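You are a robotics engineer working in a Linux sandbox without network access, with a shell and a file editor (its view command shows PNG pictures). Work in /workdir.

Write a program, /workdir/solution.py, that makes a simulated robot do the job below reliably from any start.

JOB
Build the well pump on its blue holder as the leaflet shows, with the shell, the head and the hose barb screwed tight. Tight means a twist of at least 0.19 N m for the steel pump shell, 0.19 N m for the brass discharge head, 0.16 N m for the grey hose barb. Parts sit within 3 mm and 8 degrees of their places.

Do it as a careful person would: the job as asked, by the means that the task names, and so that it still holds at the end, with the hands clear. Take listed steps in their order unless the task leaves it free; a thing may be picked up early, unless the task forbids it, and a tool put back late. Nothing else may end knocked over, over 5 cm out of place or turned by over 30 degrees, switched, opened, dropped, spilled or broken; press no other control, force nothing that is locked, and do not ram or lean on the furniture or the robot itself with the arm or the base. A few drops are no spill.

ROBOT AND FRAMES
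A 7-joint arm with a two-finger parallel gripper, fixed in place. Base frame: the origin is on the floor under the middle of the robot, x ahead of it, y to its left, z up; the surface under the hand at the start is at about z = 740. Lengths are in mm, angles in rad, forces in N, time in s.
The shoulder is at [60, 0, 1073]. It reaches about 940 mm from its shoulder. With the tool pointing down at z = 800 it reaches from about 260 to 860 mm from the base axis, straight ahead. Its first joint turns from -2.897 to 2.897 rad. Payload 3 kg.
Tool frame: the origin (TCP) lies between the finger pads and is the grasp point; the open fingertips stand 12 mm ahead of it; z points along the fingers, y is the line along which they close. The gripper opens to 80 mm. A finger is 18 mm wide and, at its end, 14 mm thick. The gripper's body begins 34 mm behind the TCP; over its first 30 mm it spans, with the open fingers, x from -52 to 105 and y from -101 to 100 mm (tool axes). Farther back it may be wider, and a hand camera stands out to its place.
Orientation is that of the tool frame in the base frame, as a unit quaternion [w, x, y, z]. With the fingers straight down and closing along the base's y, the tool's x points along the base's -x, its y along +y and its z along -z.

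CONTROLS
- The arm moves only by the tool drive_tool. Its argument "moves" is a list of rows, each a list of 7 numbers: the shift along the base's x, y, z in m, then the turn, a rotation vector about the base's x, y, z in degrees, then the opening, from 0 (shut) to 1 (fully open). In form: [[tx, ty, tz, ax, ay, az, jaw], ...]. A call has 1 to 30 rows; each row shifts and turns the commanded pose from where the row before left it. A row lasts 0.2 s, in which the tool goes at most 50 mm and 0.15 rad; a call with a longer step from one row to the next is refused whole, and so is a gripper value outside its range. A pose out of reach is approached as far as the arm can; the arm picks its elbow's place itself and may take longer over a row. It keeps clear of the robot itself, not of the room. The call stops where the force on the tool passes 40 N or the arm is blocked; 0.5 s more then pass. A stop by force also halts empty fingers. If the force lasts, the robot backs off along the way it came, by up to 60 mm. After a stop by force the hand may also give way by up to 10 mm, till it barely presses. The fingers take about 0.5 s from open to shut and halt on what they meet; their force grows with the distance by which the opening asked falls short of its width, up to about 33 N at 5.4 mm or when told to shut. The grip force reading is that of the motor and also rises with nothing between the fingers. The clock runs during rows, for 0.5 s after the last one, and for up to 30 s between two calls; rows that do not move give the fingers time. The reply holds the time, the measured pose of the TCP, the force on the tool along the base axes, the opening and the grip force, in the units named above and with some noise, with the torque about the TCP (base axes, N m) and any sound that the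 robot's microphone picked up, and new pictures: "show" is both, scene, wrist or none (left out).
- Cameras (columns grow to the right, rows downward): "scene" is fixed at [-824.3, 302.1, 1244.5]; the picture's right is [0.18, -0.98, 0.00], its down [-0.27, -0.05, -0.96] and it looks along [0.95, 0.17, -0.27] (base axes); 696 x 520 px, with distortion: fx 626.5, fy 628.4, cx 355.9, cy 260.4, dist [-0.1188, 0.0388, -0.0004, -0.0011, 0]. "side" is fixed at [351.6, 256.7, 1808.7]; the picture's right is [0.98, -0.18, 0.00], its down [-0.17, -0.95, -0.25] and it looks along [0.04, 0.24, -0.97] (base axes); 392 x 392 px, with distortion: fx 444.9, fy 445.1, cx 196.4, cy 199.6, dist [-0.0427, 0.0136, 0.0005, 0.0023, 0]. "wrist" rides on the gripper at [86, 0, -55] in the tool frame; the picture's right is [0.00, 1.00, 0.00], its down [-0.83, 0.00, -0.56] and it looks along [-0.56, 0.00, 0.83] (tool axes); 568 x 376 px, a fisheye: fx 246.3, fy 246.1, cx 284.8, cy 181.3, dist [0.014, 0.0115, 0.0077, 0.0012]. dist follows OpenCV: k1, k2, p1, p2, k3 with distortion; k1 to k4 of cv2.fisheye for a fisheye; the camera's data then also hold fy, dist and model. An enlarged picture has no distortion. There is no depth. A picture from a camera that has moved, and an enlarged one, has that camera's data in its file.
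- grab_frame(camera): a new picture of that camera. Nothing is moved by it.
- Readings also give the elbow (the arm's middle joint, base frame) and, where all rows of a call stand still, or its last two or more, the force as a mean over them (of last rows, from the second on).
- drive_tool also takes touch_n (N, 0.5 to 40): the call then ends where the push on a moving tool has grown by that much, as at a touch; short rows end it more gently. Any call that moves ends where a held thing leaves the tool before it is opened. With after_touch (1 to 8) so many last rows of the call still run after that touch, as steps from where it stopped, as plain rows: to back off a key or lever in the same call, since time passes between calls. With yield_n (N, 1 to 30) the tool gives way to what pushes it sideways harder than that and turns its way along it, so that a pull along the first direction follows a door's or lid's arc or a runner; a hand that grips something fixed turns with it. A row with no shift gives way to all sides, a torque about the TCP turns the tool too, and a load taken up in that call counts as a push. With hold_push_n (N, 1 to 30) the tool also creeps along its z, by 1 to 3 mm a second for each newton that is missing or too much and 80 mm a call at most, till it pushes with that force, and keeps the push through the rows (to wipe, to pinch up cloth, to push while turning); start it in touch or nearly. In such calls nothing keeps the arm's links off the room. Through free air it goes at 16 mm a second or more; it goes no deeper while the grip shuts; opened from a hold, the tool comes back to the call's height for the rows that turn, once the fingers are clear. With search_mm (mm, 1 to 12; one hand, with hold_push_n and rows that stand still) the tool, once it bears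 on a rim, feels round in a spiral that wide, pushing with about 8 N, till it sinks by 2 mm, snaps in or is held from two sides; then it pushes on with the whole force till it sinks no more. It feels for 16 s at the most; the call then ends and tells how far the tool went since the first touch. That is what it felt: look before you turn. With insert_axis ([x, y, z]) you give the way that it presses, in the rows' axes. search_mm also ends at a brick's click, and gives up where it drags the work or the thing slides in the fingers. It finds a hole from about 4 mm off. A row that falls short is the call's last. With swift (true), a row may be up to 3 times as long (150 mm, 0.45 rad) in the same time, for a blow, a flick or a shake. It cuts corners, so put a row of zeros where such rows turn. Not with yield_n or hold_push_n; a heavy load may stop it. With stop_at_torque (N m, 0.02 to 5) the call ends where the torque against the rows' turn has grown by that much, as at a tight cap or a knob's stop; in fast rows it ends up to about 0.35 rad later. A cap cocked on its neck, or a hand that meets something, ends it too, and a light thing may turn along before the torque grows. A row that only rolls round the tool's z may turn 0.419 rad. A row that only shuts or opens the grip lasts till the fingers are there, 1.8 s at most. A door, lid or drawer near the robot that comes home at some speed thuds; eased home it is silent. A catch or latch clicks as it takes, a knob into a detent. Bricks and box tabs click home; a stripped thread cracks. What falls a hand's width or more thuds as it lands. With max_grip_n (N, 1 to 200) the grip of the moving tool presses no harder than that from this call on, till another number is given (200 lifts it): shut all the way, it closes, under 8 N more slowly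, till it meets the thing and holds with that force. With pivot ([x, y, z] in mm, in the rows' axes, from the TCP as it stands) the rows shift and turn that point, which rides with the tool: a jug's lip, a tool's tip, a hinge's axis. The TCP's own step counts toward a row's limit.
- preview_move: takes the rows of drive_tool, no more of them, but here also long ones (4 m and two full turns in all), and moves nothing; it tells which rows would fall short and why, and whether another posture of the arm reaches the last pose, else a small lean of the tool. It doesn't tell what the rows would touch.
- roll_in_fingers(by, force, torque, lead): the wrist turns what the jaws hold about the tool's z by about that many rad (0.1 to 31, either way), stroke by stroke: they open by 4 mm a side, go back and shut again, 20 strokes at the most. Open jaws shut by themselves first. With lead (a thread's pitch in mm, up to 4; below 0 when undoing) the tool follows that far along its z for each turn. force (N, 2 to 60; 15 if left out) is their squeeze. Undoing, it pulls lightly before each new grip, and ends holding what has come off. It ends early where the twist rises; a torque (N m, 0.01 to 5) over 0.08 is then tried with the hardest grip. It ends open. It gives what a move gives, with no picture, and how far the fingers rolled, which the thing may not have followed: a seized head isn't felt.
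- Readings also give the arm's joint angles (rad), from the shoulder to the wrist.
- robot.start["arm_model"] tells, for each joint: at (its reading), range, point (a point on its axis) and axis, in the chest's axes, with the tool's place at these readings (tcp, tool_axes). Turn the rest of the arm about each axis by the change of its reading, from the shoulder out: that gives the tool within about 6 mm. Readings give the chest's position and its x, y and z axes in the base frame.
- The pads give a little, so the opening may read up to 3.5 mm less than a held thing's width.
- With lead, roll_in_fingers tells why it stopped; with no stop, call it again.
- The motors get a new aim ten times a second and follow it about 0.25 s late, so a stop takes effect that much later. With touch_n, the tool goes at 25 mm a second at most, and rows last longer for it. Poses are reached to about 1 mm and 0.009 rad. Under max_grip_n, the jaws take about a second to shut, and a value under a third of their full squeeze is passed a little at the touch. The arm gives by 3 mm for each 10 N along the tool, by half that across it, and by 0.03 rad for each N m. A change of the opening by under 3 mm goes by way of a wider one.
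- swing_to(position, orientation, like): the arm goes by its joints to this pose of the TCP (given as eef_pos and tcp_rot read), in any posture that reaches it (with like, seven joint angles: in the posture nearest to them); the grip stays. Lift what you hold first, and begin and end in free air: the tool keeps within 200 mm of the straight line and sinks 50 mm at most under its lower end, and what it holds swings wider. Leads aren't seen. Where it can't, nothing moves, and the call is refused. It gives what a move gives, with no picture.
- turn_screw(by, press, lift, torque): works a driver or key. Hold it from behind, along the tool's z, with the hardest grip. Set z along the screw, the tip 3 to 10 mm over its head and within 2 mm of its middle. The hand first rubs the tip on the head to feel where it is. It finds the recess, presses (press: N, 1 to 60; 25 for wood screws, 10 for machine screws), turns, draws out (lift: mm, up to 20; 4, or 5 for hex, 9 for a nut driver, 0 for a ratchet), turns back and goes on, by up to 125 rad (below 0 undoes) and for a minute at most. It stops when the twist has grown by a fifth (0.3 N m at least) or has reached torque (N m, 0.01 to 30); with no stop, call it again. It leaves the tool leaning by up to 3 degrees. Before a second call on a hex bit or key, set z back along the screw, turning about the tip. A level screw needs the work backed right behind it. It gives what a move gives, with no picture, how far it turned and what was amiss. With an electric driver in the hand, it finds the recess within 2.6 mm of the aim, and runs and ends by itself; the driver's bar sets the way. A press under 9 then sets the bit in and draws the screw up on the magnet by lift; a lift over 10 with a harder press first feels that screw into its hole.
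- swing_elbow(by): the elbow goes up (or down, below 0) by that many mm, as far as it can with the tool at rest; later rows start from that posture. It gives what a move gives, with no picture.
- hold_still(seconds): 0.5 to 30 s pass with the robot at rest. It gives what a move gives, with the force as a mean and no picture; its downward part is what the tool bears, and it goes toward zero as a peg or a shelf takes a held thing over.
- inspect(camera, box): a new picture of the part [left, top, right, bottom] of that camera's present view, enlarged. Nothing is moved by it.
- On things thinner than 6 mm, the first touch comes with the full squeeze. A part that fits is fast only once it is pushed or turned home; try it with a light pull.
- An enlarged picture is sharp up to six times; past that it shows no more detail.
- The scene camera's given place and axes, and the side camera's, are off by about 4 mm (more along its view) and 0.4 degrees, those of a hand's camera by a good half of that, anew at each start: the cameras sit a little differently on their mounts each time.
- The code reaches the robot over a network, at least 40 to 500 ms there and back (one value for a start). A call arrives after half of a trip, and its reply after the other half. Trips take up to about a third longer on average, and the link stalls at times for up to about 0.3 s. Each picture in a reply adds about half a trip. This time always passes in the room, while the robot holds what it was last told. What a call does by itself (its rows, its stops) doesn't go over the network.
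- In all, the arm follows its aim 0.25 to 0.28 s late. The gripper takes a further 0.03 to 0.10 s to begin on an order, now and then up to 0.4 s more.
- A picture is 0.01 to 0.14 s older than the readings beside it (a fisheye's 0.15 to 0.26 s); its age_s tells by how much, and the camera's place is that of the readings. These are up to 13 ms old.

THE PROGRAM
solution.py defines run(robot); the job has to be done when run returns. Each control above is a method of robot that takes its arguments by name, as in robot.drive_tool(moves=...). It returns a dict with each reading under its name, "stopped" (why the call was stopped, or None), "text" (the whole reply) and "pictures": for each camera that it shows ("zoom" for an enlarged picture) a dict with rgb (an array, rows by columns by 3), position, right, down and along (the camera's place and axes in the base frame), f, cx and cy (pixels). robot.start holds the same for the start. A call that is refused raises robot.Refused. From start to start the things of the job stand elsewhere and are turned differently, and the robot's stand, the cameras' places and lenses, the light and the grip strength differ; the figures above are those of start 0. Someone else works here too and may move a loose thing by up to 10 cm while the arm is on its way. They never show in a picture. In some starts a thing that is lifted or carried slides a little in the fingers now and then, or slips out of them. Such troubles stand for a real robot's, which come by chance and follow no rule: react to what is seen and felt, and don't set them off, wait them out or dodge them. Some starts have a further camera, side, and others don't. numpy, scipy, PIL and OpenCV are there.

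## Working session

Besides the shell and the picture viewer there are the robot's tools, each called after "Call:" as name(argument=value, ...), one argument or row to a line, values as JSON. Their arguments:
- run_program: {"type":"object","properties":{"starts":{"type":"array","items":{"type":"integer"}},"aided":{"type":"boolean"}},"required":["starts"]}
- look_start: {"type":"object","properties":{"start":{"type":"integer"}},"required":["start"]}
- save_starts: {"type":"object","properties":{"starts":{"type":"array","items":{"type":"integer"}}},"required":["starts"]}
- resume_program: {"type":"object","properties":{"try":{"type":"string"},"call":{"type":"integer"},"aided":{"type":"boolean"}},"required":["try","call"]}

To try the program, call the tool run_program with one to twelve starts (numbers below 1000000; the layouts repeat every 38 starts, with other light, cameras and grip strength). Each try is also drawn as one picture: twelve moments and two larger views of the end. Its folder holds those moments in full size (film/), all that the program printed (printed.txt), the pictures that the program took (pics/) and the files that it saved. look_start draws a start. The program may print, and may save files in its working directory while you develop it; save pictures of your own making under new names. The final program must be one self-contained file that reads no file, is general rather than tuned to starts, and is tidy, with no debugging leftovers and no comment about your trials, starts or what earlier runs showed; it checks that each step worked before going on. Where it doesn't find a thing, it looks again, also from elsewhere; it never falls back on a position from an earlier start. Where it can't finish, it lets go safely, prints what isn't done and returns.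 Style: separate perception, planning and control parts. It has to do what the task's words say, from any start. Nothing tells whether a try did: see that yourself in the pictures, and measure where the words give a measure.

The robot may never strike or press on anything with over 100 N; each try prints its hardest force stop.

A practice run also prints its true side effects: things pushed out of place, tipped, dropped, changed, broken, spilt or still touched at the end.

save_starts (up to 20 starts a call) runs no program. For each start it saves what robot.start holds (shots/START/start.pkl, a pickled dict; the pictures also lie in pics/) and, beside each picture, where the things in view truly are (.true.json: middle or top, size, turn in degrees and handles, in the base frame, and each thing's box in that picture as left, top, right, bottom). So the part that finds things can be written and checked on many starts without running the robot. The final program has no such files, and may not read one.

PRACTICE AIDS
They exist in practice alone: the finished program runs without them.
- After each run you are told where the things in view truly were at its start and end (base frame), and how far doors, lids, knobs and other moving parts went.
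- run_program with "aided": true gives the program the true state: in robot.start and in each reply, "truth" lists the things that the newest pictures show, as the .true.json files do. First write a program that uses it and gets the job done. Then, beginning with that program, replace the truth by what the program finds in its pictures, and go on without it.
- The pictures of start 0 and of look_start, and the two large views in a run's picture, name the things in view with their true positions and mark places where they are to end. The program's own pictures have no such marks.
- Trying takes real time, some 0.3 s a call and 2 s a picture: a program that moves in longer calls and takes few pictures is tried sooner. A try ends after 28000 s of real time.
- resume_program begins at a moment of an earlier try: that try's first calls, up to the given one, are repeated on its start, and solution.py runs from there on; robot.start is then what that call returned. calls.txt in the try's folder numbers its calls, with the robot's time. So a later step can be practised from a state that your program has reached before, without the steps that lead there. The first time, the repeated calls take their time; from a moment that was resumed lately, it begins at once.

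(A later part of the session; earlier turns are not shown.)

View /tmp/a.png

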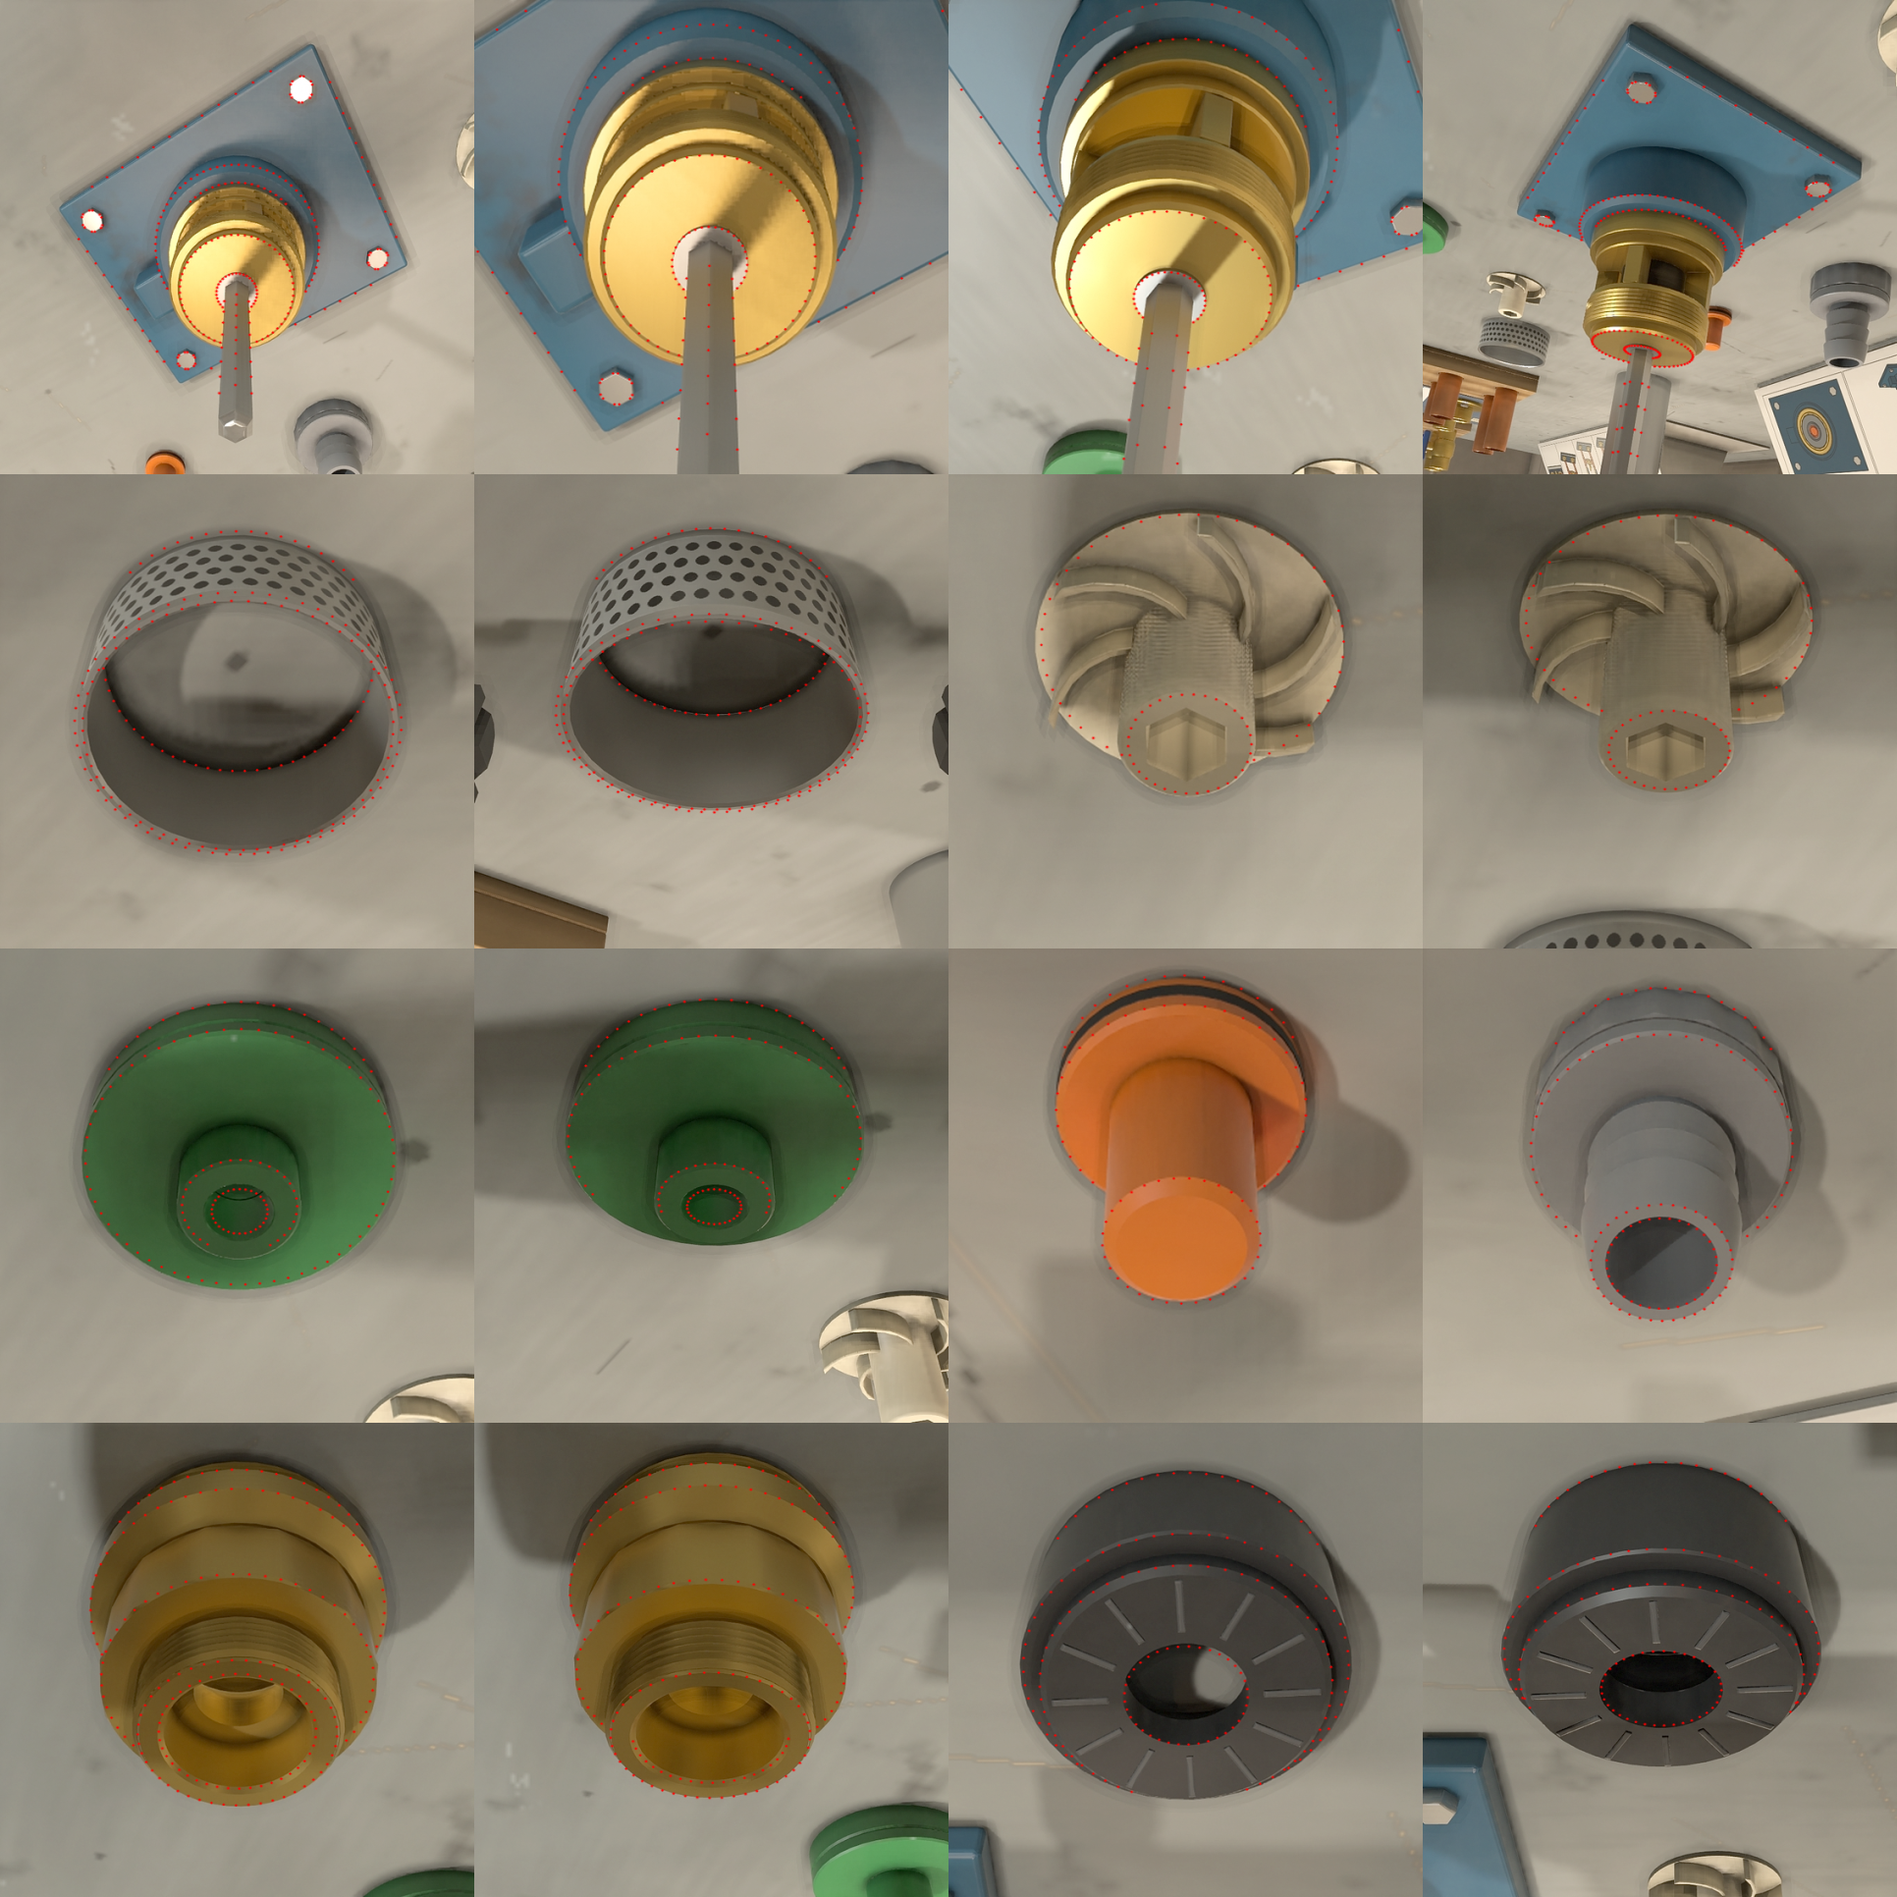

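```bash
cd /workdir && ls -la . src tools exp runs && cat src/a_geometry.py src/b_kit.py
```

```text
.:
total 44
drwxr-xr-x  9 agent agent 4096 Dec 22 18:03 .
drwxr-xr-x 22 root  root  4096 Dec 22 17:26 ..
drwxr-xr-x  2 agent agent 4096 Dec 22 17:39 exp
drwxr-xr-x  2 agent agent 4096 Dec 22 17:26 pics
drwxr-xr-x  7 agent agent 4096 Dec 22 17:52 runs
drwxr-xr-x 40 agent agent 4096 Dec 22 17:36 shots
-rw-r--r--  1 agent agent 6800 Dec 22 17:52 solution.py
drwxr-xr-x  2 agent agent 4096 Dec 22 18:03 src
drwxr-xr-x  3 agent agent 4096 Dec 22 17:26 start0
drwxr-xr-x  2 agent agent 4096 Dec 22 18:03 tools

exp:
total 16
drwxr-xr-x 2 agent agent 4096 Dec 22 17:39 .
drwxr-xr-x 9 agent agent 4096 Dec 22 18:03 ..
-rw-r--r-- 1 agent agent 6337 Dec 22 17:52 lib0.py

runs:
total 28
drwxr-xr-x 7 agent agent 4096 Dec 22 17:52 .
drwxr-xr-x 9 agent agent 4096 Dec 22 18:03 ..
drwxr-xr-x 4 agent agent 4096 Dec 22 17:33 002_start10
drwxr-xr-x 4 agent agent 4096 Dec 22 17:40 004_start10
drwxr-xr-x 4 agent agent 4096 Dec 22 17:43 005_start10
drwxr-xr-x 4 agent agent 4096 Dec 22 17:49 006_start10
drwxr-xr-x 4 agent agent 4096 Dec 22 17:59 007_start10

src:
total 28
drwxr-xr-x 2 agent agent  4096 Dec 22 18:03 .
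drwxr-xr-x 9 agent agent  4096 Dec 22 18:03 ..
-rw-r--r-- 1 agent agent  2826 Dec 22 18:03 a_geometry.py
-rw-r--r-- 1 agent agent  3311 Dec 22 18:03 b_kit.py
-rw-r--r-- 1 agent agent 11529 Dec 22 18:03 c_edges.py

tools:
total 28
drwxr-xr-x 2 agent agent 4096 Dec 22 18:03 .
drwxr-xr-x 9 agent agent 4096 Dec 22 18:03 ..
-rw-r--r-- 1 agent agent 3527 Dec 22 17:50 cal10.py
-rw-r--r-- 1 agent agent 1839 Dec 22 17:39 cam.py
-rw-r--r-- 1 agent agent 1182 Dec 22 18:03 dev.py
-rw-r--r-- 1 agent agent  645 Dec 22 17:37 mont.py
-rw-r--r-- 1 agent agent  469 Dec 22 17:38 truth.py
"""Builds the well pump on its blue holder, step by step as its leaflet shows.

Sections: geometry, the kit's drawings, perception, planning, control, the job.
Lengths are in mm and angles in rad, in the robot's base frame unless noted.
"""
from dataclasses import dataclass, field

import cv2
import numpy as np
from scipy.optimize import least_squares
from scipy.spatial.transform import Rotation

# =============================================================================
# Geometry
# =============================================================================

UP = np.array([0.0, 0.0, 1.0])
BENCH_Z = 740.0
rad = np.radians


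def unit(v):
    return v / (np.linalg.norm(v, axis=-1, keepdims=True) + 1e-12)


def wrap(angle, period=2 * np.pi):
    return (angle + period / 2) % period - period / 2


def turn(vector):
    """The rotation matrix of a rotation vector."""
    return cv2.Rodrigues(np.asarray(vector, float))[0]


def turn_vector(matrix):
    return Rotation.from_matrix(matrix).as_rotvec()


def heading_vector(angle):
    return np.array([np.cos(angle), np.sin(angle), 0.0])


def bearing_of(v):
    return float(np.arctan2(v[1], v[0]))


@dataclass(frozen=True, eq=False)
class Pose:
    """A rigid placement: p is the origin, the columns of R are the axes."""
    p: np.ndarray
    R: np.ndarray

    def __matmul__(self, other):
        return Pose(self.p + self.R @ other.p, self.R @ other.R)

    def inverse(self):
        return Pose(-self.R.T @ self.p, self.R.T)

    def to_world(self, points):
        return np.asarray(points, float) @ self.R.T + self.p

    def to_local(self, points):
        return (np.asarray(points, float) - self.p) @ self.R

    def shifted(self, shift):
        return Pose(self.p + shift, self.R)

    def at_height(self, z):
        return Pose(np.array([self.p[0], self.p[1], z]), self.R)

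    def nudged(self, step):
        """Shifted by step[:3] and turned about its origin by step[3:], in its own axes."""
        return self @ Pose(np.asarray(step[:3], float), turn(step[3:]))

    def toward(self, other, share):
        swing = turn_vector(other.R @ self.R.T)
        return Pose(self.p + share * (other.p - self.p), turn(share * swing) @ self.R)

    @property
    def yaw(self):
        return bearing_of(self.R[:, 0])

    @property
    def tilt(self):
        return float(np.arccos(np.clip(self.R[2, 2], -1, 1)))


def standing(xy, z=BENCH_Z, yaw=0.0):
    return Pose(np.array([xy[0], xy[1], z], float), turn(yaw * UP))


def hand_axes(heading, lean=0.0):
    """Tool axes with the camera side toward `heading` and the fingers leaning that way."""
    return turn(heading * UP) @ turn([0, -lean, 0]) @ np.diag([1.0, -1.0, -1.0])


def gap(a, b):
    """The level distance between two points."""
    return float(np.hypot(a[0] - b[0], a[1] - b[1]))


# =============================================================================
# The kit's drawings
# =============================================================================

class Shape:
    """A turned part: its half section as (radius, height) corners, and its crisp rims."""
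    CELL = 0.25

    def __init__(self, section, rims):
        self.section = np.array(section, float)
        self.rims = rims
        self.radius, self.height = self.section.max(axis=0)
        self.solid = np.zeros((int(self.height / self.CELL) + 3,
                               int(self.radius / self.CELL) + 3), np.uint8)
        cv2.fillPoly(self.solid, [np.round(self.section / self.CELL + [0, 1]).astype(np.int32)], 1)

    def hides(self, points, eye):
        """Which of the points this solid hides from the eye, all in the part's frame."""
        steps = np.arange(1.2, 2 * self.radius + self.height, 0.7)
        rays = points[:, None] + unit(eye - points)[:, None] * steps[:, None]
        rows = np.round(rays[..., 2] / self.CELL + 1).astype(int)
        cols = np.round(np.hypot(rays[..., 0], rays[..., 1]) / self.CELL).astype(int)
        inside = self.solid[rows.clip(0, self.solid.shape[0] - 1),
                            cols.clip(0, self.solid.shape[1] - 1)]
        return inside.any(axis=1)


SHAPES = {
    "screen": Shape([(24.9, 0), (26.4, 0), (26.4, 22), (24.9, 22)],
                    [(26.4, 0), (24.9, 0), (26.3, 21.8), (25.0, 22)]),
    "impeller": Shape([(4.5, 0), (18, 0), (18, 1.2), (6.8, 1.2), (6.8, 19.5), (6.3, 20), (4.5, 20)],
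                      [(18, 1.0), (6.6, 19.8)]),
    "diffuser": Shape([(21, 0), (23.5, 0), (23.5, 19.5), (23, 20), (20.7, 20), (20.7, 23), (19.7, 24),
                       (8.7, 24), (8.7, 18), (21, 18)],
                      [(23.5, 0), (23.5, 19.5), (20.7, 23), (8.7, 24)]),
    "bearing": Shape([(4, 0), (23.5, 0), (23.5, 9), (22.5, 10), (8.3, 10), (8.3, 19), (7.5, 20), (4, 20)],
                     [(23.5, 0), (23.5, 9), (8.3, 19), (4, 20)]),
    "shell": Shape([(24.7, 0), (26.2, 0), (26.2, 108), (24.7, 108)],
                   [(26.2, 0), (26.1, 107.8), (24.8, 108)]),
    "head": Shape([(6, 0), (24.2, 0), (24.2, 8), (25.7, 8), (25.7, 15), (21.5, 18), (21.5, 33), (15.5, 33),
                   (15.5, 43), (14.5, 44), (11.5, 44), (11.5, 31), (6, 31)],
                  [(25.7, 8), (25.7, 15), (21.3, 33), (14.5, 44), (11.5, 43.3)]),
    "poppet": Shape([(0, 0), (10.5, 0), (10.5, 5.3), (9.8, 6), (6, 6), (6, 23), (5, 24), (0, 24)],
                    [(10.5, 0.5), (10.5, 5.3), (6, 23)]),
    "barb": Shape([(16, 0), (19.5, 0), (19.5, 17), (9.3, 17), (9.3, 21), (10.5, 21), (9.5, 29), (10.5, 29),
                   (9.5, 37), (10.5, 37), (9, 45), (7, 45), (7, 13), (16, 13)],
                  [(19.5, 0), (19.3, 17), (9, 45), (7, 45)]),
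    "holder": Shape([(0, 0), (33, 0), (33, 28), (31, 30), (27, 30), (27, 38), (24.2, 38), (24.2, 69),
                     (23.2, 70), (20.7, 70), (20.7, 73), (19.7, 74), (7, 74), (7, 74.8), (4.3, 74.8),
                     (4.3, 164), (2.7, 166.3), (0, 166.3)],
                    [(33, 28), (27, 30), (19.7, 74), (7, 74.8)]),
}
PLATE_HALF = np.array([60.0, 48.0])
PLATE_TOP = 8.0
BOLT_PLACE = np.array([49.0, 37.0])
BOLT_RADIUS, BOLT_TOP = 4.7, 11.2
SHAFT_RADIUS = 4.62
BORE_RADIUS = 5.0
```

```bash
cd /workdir && cat src/c_edges.py tools/dev.py exp/lib0.py tools/truth.py
```

```text
# =============================================================================
# Perception: pictures and edge fits
# =============================================================================

def sample(image, pixels):
    """Bilinear look-up at an array of (column, row) places; zero outside the image."""
    flat = pixels.reshape(-1, 2).astype(np.float32)
    padded = np.zeros((-(-len(flat) // 512) * 512 + 512, 2), np.float32)
    padded[:len(flat)] = flat
    values = cv2.remap(image, padded.reshape(-1, 512, 2), None, cv2.INTER_LINEAR)
    return values.reshape(-1, *image.shape[2:])[:len(flat)].reshape(*pixels.shape[:-1], *image.shape[2:])


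class Camera:
    """A lens at a pose (x right, y down, z along the view)."""

    def __init__(self, data):
        u, _, vt = np.linalg.svd(np.array([data["right"], data["down"], data["along"]], float).T)
        self.given = self.pose = Pose(np.array(data["position"], float), u @ vt)
        self.focal = np.array([data["f"], data.get("fy", data["f"])], float)
        self.centre = np.array([data["cx"], data["cy"]], float)
        self.model, self.dist = data.get("model"), data.get("dist")
        self.size = np.array(data["rgb"].shape[1::-1])

    def project(self, points, pose=None):
        q = (pose or self.pose).to_local(points)
        if self.model == "fisheye":
            r = np.hypot(q[..., 0], q[..., 1]) + 1e-9
            t = np.arctan2(r, q[..., 2])
            xy = q[..., :2] * (t * np.polyval([*self.dist[::-1], 1], t * t) / r)[..., None]
        else:
            xy = (q[..., :2] / np.maximum(q[..., 2:], 1e-3)).clip(-50, 50)
            if self.model is not None:
                k1, k2, p1, p2, k3 = self.dist
                x, y = xy[..., 0], xy[..., 1]
                r2 = np.minimum(x * x + y * y, 1.0)
                g = 1 + r2 * (k1 + r2 * (k2 + r2 * k3))
                xy = np.stack([x * g + 2 * p1 * x * y + p2 * (r2 + 2 * x * x),
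                               y * g + p1 * (r2 + 2 * y * y) + 2 * p2 * x * y], axis=-1)
        return xy * self.focal + self.centre

    def scale_at(self, point):
        """Pixels per mm at a point."""
        distance = np.linalg.norm(point - self.pose.p)
        return self.focal[0] / (distance if self.model == "fisheye"
                                else max(self.pose.to_local(point)[2], 0.3 * distance))


class Picture(Camera):
    """A camera's picture, with a mask of the pixels that show the room."""

    def __init__(self, data):
        super().__init__(data)
        self.rgb = np.ascontiguousarray(data["rgb"])
        self.log = np.log(self.rgb.astype(np.float32) + 15)
        self.free = np.zeros(self.rgb.shape[:2], np.float32)
        self.free[3:-3, 3:-3] = 1
        self._slopes = {}

    def hide(self, corners):
        """Marks the outline of a convex body as not showing the room."""
        if (self.pose.to_local(corners)[:, 2] > 1).all():
            hull = cv2.convexHull(self.project(corners).clip(-20000, 20000).astype(np.int32))
            cv2.fillConvexPoly(self.free, hull, 0)

    def shows(self, points):
        return sample(self.free, self.project(points)) > 0.99

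    def colours(self, points):
        return sample(self.log, self.project(points))

    def slopes(self, blur):
        """Colour gradients along columns and rows, in units of the picture's grain."""
        blur = round(blur * 2) / 2
        if blur not in self._slopes:
            smooth = cv2.GaussianBlur(self.log, (0, 0), blur)
            gx, gy = cv2.Sobel(smooth, -1, 1, 0, scale=1 / 8), cv2.Sobel(smooth, -1, 0, 1, scale=1 / 8)
            grain = np.percentile(np.sqrt((gx * gx + gy * gy).sum(axis=-1))[::4, ::4], 35)
            grain = np.float32(max(grain, 0.004 / blur))
            self._slopes[blur] = gx / grain, gy / grain
        return self._slopes[blur]

    def across(self, pixels, normals, blur):
        """The colour change across curves, less the change along them."""
        gx, gy = (sample(g, pixels) for g in self.slopes(blur))
        nx, ny = normals[..., :1], normals[..., 1:]
        return (np.linalg.norm(gx * nx + gy * ny, axis=-1)
                - np.linalg.norm(gy * nx - gx * ny, axis=-1))

    def trace(self, points, tangents):
        """The pixels of curve points, and the curves' normals there."""
        pixels = self.project(points)
        step = unit(self.project(points + 0.01 * tangents) - pixels)
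        return pixels, np.stack([-step[:, 1], step[:, 0]], axis=-1)


def ring(radius, z, count=48):
    """Points and tangents of a level circle."""
    a = (np.arange(count) + 0.5) * 2 * np.pi / count
    return (np.stack([radius * np.cos(a), radius * np.sin(a), np.full(count, z)], axis=-1),
            np.stack([-np.sin(a), np.cos(a), np.zeros(count)], axis=-1))


def line(a, b, count):
    a, b = np.asarray(a, float), np.asarray(b, float)
    return a + np.linspace(0.15, 0.85, count)[:, None] * (b - a), np.tile(unit(b - a), (count, 1))


def joined(curves):
    return tuple(np.concatenate(parts) for parts in zip(*curves))


def polygon(corners, count):
    return joined([line(a, b, count) for a, b in zip(corners, np.roll(corners, -1, axis=0))])


def hexagon(radius, z, centre=(0.0, 0.0), yaw=0.0):
    a = yaw + np.arange(6) * np.pi / 3
    return np.stack([centre[0] + radius * np.cos(a), centre[1] + radius * np.sin(a), np.full(6, z)], axis=-1)


def rectangle(half, z):
    return np.array([[sx * half[0], sy * half[1], z] for sx, sy in ((1, 1), (-1, 1), (-1, -1), (1, -1))])


def turned_edges(shape, eye):
    """The rims and the flanks' outlines of a turned part, in its own frame."""
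    curves = [ring(r, z, int(24 + 1.6 * r)) for r, z in shape.rims]
    for (r0, z0), (r1, z1) in zip(shape.section, shape.section[1:]):
        if z1 - z0 > 6 and r0 == r1 and 5 < r0 < np.hypot(*eye[:2]):
            for side in (-1, 1):
                foot = r0 * heading_vector(bearing_of(eye) + side * np.arccos(r0 / np.hypot(*eye[:2])))
                curves.append(line(foot + z0 * UP, foot + z1 * UP, min(20, int((z1 - z0) / 2.5) + 1)))
    return curves


def outline_of(kind, extra=()):
    """A function that gives the edges of a part that show from an eye point in its frame."""
    shape = SHAPES[kind]

    def outline(eye):
        points, tangents = joined(turned_edges(shape, eye) + list(extra))
        seen = ~shape.hides(points, eye)
        return points[seen], tangents[seen]
    return outline


def placed_edges(picture, outline, pose):
    """The outline's points in the part's frame that the picture shows, with pixels and normals."""
    points, tangents = outline(pose.to_local(picture.pose.p))
    seen = picture.shows(pose.to_world(points))
    points, tangents = points[seen], tangents[seen]
    return (points, *picture.trace(pose.to_world(points), tangents @ pose.R.T))


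def edge_support(picture, pixels, normals, blur=1.0):
    """For each curve point, how surely an edge runs through it: 0 to 1."""
    strength = np.maximum(picture.across(pixels, normals, blur), 0)
    return strength ** 2 / (strength ** 2 + 3.0 ** 2)


def nearest_edges(picture, pixels, normals, reach):
    """For each curve point, the pixel of the best edge within reach across it, and its weight."""
    offsets = np.arange(-reach - 0.5, reach + 0.6, 0.5)
    strength = picture.across(pixels[:, None] + offsets[:, None] * normals[:, None],
                              normals[:, None], 1.0 if reach < 5 else 1.5)
    before, here, after = strength[:, :-2], strength[:, 1:-1], strength[:, 2:]
    merit = np.where((here > before) & (here >= after) & (here > 0), np.sqrt(np.abs(here)), 0)
    best = (merit * np.exp(-(offsets[1:-1] / reach) ** 2)).argmax(axis=1)
    a, b, c, found = (v[np.arange(len(best)), best] for v in (before, here, after, merit))
    offset = offsets[1:-1][best] + 0.25 * ((a - c) / np.minimum(a - 2 * b + c, -1e-6)).clip(-1, 1)
    return pixels + offset[:, None] * normals, np.where(found > 0, b ** 2 / (b ** 2 + 3.0 ** 2), 0)


def best_shift(picture, outline, pose, shifts, blur):
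    """The shift of the pose, among the given ones, with which its edges match best."""
    points, pixels, normals = placed_edges(picture, outline, pose)
    if len(points) < 10:
        return np.zeros(3)
    thin = slice(None, None, max(1, len(points) // 120))
    pixels = picture.project(pose.to_world(points[thin])[None] + shifts[:, None])
    support = edge_support(picture, pixels, normals[thin], blur)
    return shifts[support.mean(axis=1).argmax()]


def grid_shifts(span, step, axes=((1, 0, 0), (0, 1, 0))):
    ticks = np.arange(-round(span / step), round(span / step) + 1) * step
    return np.stack(np.meshgrid(ticks, ticks), axis=-1).reshape(-1, 2) @ np.array(axes, float)


@dataclass
class Fit:
    pose: Pose
    match: float                # the share of the shown outline that lies on edges
    count: int                  # the outline points that were shown
    mount: np.ndarray = None


def fit_pose(pictures, outline, pose, spread, reach=1.5, mount=None):
    """Moves the pose until its outline lies on the pictures' edges.

    spread holds how far the pose may be off in its six own freedoms (0: fixed) and reach how
    far, in mm, edges are sought at first. With a mount, the camera's mount error is fitted too.
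    """
    spread = np.array([*spread, *((3, 3, 3, 0.006, 0.006, 0.006) if mount is not None else (0,) * 6)], float)
    loose = spread > 0
    state = np.concatenate([np.zeros(6), np.zeros(6) if mount is None else mount])

    def misfit(values, found):
        state[loose] = values * spread[loose]
        moved = pose.nudged(state[:6])
        terms = [values]
        for picture, points, normals, edges, weights, tolerance in found:
            view = picture.pose if mount is None else picture.given.nudged(state[6:])
            off = ((picture.project(moved.to_world(points), view) - edges) * normals).sum(axis=1) / tolerance
            terms.append(weights * off / (1 + off * off) ** 0.375)
        return np.concatenate(terms)

    for share in (1.0, 0.7, 0.45, 0.3, 0.2):
        found = []
        for picture in pictures:
            if mount is not None:
                picture.pose = picture.given.nudged(state[6:])
            points, pixels, normals = placed_edges(picture, outline, pose.nudged(state[:6]))
            span = max(2.0, share * reach * picture.scale_at(pose.p))
            if len(points):
                found.append((picture, points, normals, *nearest_edges(picture, pixels, normals, span), span / 2.5))
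        if not found:
            return Fit(pose, 0.0, 0, mount)
        if loose.any():
            misfit(least_squares(misfit, state[loose] / spread[loose], args=(found,), max_nfev=12).x, found)
    pose = pose.nudged(state[:6])
    hits = np.concatenate([
        weights * (np.abs(((picture.project(pose.to_world(points)) - edges) * normals).sum(axis=1))
                   < max(1.0, 0.2 * picture.scale_at(pose.p)))
        for picture, points, normals, edges, weights, _ in found])
    return Fit(pose, float(hits.mean()), len(hits), None if mount is None else state[6:].copy())


def fit_standing(picture, outline, pose, span):
    """Finds a thing that stands upright within `span` of the pose, at the pose's height."""
    scale = picture.scale_at(pose.p)
    step = max(0.6, 1.0 / scale, span / 22)
    pose = pose.shifted(best_shift(picture, outline, pose, grid_shifts(span, step), max(1.0, 0.6 * step * scale)))
    return fit_pose([picture], outline, pose, (5, 5, 0, 0, 0, 0), reach=1.5 * step)
import sys,glob,json,pickle,os,time
from PIL import Image
exec('\n'.join(open(f).read() for f in sorted(glob.glob('/workdir/src/*.py'))))
def loaddata(f):
    f=f.rsplit('.',1)[0]; p=json.load(open(f+'.json')); p['rgb']=np.array(Image.open(f+'.png').convert('RGB')); return p
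def loadpic(f,mount=None):
    p=Picture(loaddata(f))
    if mount is not None: p.pose=p.given.nudged(mount)
    return p
def draw(pic,outline,pose,im=None,col=(255,0,0),gamma=.7):
    if im is None: im=(255*(pic.rgb/255)**gamma).astype(np.uint8)
    _,px,_=placed_edges(pic,outline,pose)
    for u,v in px: cv2.circle(im,(int(u*16),int(v*16)),14,col,-1,cv2.LINE_AA,4)
    return im
def tile(ims,n,out='/tmp/a.png',scale=1):
    ims=[cv2.resize(i,None,fx=scale,fy=scale,interpolation=cv2.INTER_AREA) for i in ims]
    h=max(i.shape[0] for i in ims); w=max(i.shape[1] for i in ims); M=np.zeros((h*(-(-len(ims)//n)),w*n,3),np.uint8)
    for k,i in enumerate(ims): M[k//n*h:k//n*h+i.shape[0],k%n*w:k%n*w+i.shape[1]]=i
    Image.fromarray(M).save(out)
def text(im,s,y=16,col=(255,255,0),sc=.55): cv2.putText(im,s,(3,y),0,sc,col,1,cv2.LINE_AA); return im
M10=np.array([-0.2271,2.3164,2.7921,.0043,.0033,.0003])
import numpy as np, cv2, pickle, time
from scipy.spatial.transform import Rotation as Rot
def qR(q): return Rot.from_quat([q[1],q[2],q[3],q[0]]).as_matrix()
DOWN=np.diag([-1.,1,-1])
def Rz(a): return Rot.from_rotvec([0,0,a]).as_matrix()
def Ry(a): return Rot.from_rotvec([0,a,0]).as_matrix()
def pose(yaw,tilt=0):
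    "yaw: heading of tool -x; tilt>0: fingers lean toward heading (camera side sinks)"
    return Rz(np.radians(yaw))@Ry(-np.radians(tilt))@DOWN
class Arm:
    def __init__(s,robot):
        s.r=robot; s.last=robot.start; s.jaw=min(1,s.last['opening']/80); s.truth=robot.start.get('truth')
    @property
    def p(s): return np.array(s.last['eef_pos'],float)
    @property
    def R(s): return qR(s.last['tcp_rot'])
    def drive(s,rows,**k):
        s.last=s.r.drive_tool(moves=[[float(x) for x in r] for r in rows],**k); return s.last
    def go(s,p,R=None,jaw=None,step=40,astep=0.13,pause=1,**k):
        if jaw is not None: s.jaw=jaw
        R=s.R if R is None else R
        d=np.array(p,float)-s.p; rv=Rot.from_matrix(R@s.R.T).as_rotvec()
        n=int(max(1,np.ceil(np.linalg.norm(d)/step),np.ceil(np.linalg.norm(rv)/astep)))
        rows=[[*(d/n/1000),*np.degrees(rv/n),s.jaw]]*n+[[0]*6+[s.jaw]]*pause
        for i in range(0,len(rows),30):
            s.drive(rows[i:i+30],**k)
            if s.last['stopped']: break
        s.say(p,R)
        return s.last
    def say(s,p=None,R=None):
        l=s.last
        e='' if p is None else f"err {np.round(s.p-p,1)} {np.round(np.degrees(Rot.from_matrix(s.R@R.T).as_rotvec()),2)}"
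        print(f"t{l['t']} p{l['eef_pos']} {e} F{l['ft_force']} T{l['torque']} op{l['opening']} ff{l['finger_force']} q{l['joint angles']} stop:{l['stopped']}")
    def zoom(s,cam,P,half):
        c=Cam(s.r.grab_frame(camera=cam)['pictures'][cam]); u,v=c.proj(P)
        return s.r.inspect(camera=cam,box=[int(u-half),int(v-half),int(u+half),int(v+half)])
class Cam:
    def __init__(s,p):
        s.p=np.array(p['position'],float); R=np.array([p['right'],p['down'],p['along']],float)
        u,_,vt=np.linalg.svd(R); s.R=u@vt
        s.f=np.array([p['f'],p.get('fy',p['f'])]); s.c=np.array([p['cx'],p['cy']]); s.model=p.get('model'); s.d=np.array(p.get('dist',[]),float); s.rgb=p.get('rgb')
    def proj(s,P):
        q=(np.asarray(P,float)-s.p)@s.R.T
        if s.model=='fisheye':
            r=np.hypot(q[...,0],q[...,1])+1e-9; t=np.arctan2(r,q[...,2]); k=s.d
            td=t*(1+k[0]*t**2+k[1]*t**4+k[2]*t**6+k[3]*t**8); xy=q[...,:2]*(td/r)[...,None]
        else:
            xy=q[...,:2]/q[...,2:]
            if s.model=='radial':
                x,y=xy[...,0],xy[...,1]; r2=x*x+y*y; k1,k2,p1,p2,k3=s.d; g=1+k1*r2+k2*r2**2+k3*r2**3
                xy=np.stack([x*g+2*p1*x*y+p2*(r2+2*x*x),y*g+p1*(r2+2*y*y)+2*p2*x*y],-1)
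        return xy*s.f+s.c
    def ray(s,uv):
        uv=np.asarray(uv,float).reshape(-1,1,2); K=np.array([[s.f[0],0,s.c[0]],[0,s.f[1],s.c[1]],[0,0,1]])
        if s.model=='fisheye': xy=cv2.fisheye.undistortPoints(uv,K,s.d)
        else: xy=cv2.undistortPoints(uv,K,s.d if s.model else None)
        v=np.c_[xy[:,0],np.ones(len(xy))]@s.R
        return v/np.linalg.norm(v,axis=1,keepdims=True)
    def onz(s,uv,z):
        v=s.ray(uv); return s.p+v*((z-s.p[2])/v[:,2:])
CAMP=np.array([86,0,-55.]); CAMR=np.array([[0,1,0],[-.8267,0,-.5627],[-.5627,0,.8267]])
def wcam(p,R):
    A=CAMR@R.T
    return Cam(dict(position=p+R@CAMP,right=A[0],down=A[1],along=A[2],f=246.3,fy=246.1,cx=284.8,cy=181.3,dist=[0.014,0.0115,0.0077,0.0012],model='fisheye'))
def wz(a,P,rad):
    c=wcam(a.p,a.R); u,v=c.proj(P); h=max(20,246*rad/np.linalg.norm(c.p-P))
    return a.r.inspect(camera='wrist',box=[int(max(0,u-h)),int(max(0,v-h)),int(min(568,u+h)),int(min(376,v+h))])
class Arm2(Arm):
    def __init__(s,robot):
        super().__init__(robot); s.sync()
    def sync(s): s.ap=s.p; s.aR=s.R
    def go(s,p,R=None,jaw=None,step=40,astep=0.13,pause=1,quiet=False,**k):
        if jaw is not None: s.jaw=jaw
        k.setdefault('show','none')
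        R=s.aR if R is None else R; p=np.array(p,float)
        d=p-s.ap; rv=Rot.from_matrix(R@s.aR.T).as_rotvec()
        n=int(max(1,np.ceil(np.linalg.norm(d)/step),np.ceil(np.linalg.norm(rv)/astep)))
        rows=[[*(d/n/1000),*np.degrees(rv/n),s.jaw]]*n+[[0]*6+[s.jaw]]*pause
        for i in range(0,len(rows),30):
            s.drive(rows[i:i+30],**k)
            if s.last['stopped']: break
        if s.last['stopped'] or 'hold_push_n' in k or 'yield_n' in k: s.sync()
        else: s.ap=p; s.aR=R
        if not quiet: s.say(p,R)
        return s.last
    def settle(s,p,R=None,tol=.45,n=8):
        p=np.array(p,float); R=s.aR if R is None else R
        s.go(p,R,quiet=True)
        for i in range(n):
            e=p-s.p; w=Rot.from_matrix(R@s.R.T).as_rotvec()
            if np.hypot(*e[:2])<tol and abs(e[2])<1 and np.linalg.norm(w)<.007: break
            s.go(s.ap+.6*e,Rot.from_rotvec(w*(.6 if np.linalg.norm(w)>.007 else 0)).as_matrix()@s.aR,quiet=True,pause=0)
        print('settle',i,end=' '); s.say(p,R); s.ap=p; s.aR=R
    def rel(s,d,**k): return s.go(s.ap+d,**k)
    def grip(s,mm,**k): return s.go(s.ap,jaw=min(1,mm/80),pause=2,**k)
    def txt(s): print('   |',' | '.join(l for l in s.last['text'].split('\n') if not l.startswith(('chest','joint','elbow','t:','eef','tcp_rot','ft_force','torque:','opening','finger_force'))))
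def sz(a,P,half=35):
    uv=Cam(SCENE).proj(P); return a.r.inspect(camera='scene',box=[int(x) for x in np.r_[uv-half,uv+half]])
H=np.array([315.55,539.4])
def pick(a,xy,yaw,zg,w,force=None):
    a.go([*a.ap[:2],max(a.ap[2],990)],quiet=True); a.go([*xy,990],pose(yaw),jaw=min(1,(w+16)/80),quiet=True); a.go([*xy,740+zg+35],quiet=True)
    a.settle([*xy,740+zg],n=4); k={} if force is None else dict(max_grip_n=force)
    a.grip(0,**k); off=a.R.T@(np.array([*xy,740])-a.p); off[1]=0; print('off',off)
    a.go([*xy,740+zg+40],quiet=True); wz(a,a.p,35); a.go([*xy,1000+zg],quiet=True); return off
def over(a,off,z,yaw=60):
    R=pose(yaw); p=np.array([*H,z])-R@off
    a.go([*p[:2],a.ap[2]],R,quiet=True); a.settle(p,R,n=6)
def drop(a,off,w,zlow,zstart=910):
    over(a,off,zstart); wz(a,a.p+[0,0,-15],35)
    a.go([*a.ap[:2],zlow],touch_n=5,step=3); a.txt(); sz(a,[*H,850],50)
    a.grip(w+8); a.txt(); a.go([*a.ap[:2],960],quiet=True); sz(a,[*H,830],40); wz(a,np.array([*H,830]),45)
import json,pickle,numpy as np
KINDS=['screen','impeller','diffuser','bearing','poppet','shell','head','barb']
def kind(name):
    for k in KINDS:
        if name.endswith(k): return k
def load(s):
    d=pickle.load(open(f'/workdir/shots/{s}/start.pkl','rb'))
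    T={}
    for cam in d['pictures']:
        for x in json.load(open(f'/workdir/shots/{s}/pics/000_{cam}.true.json'))['things']:
            T[(x['name'],tuple(x['centre']))]=x
    return d,list(T.values())
```

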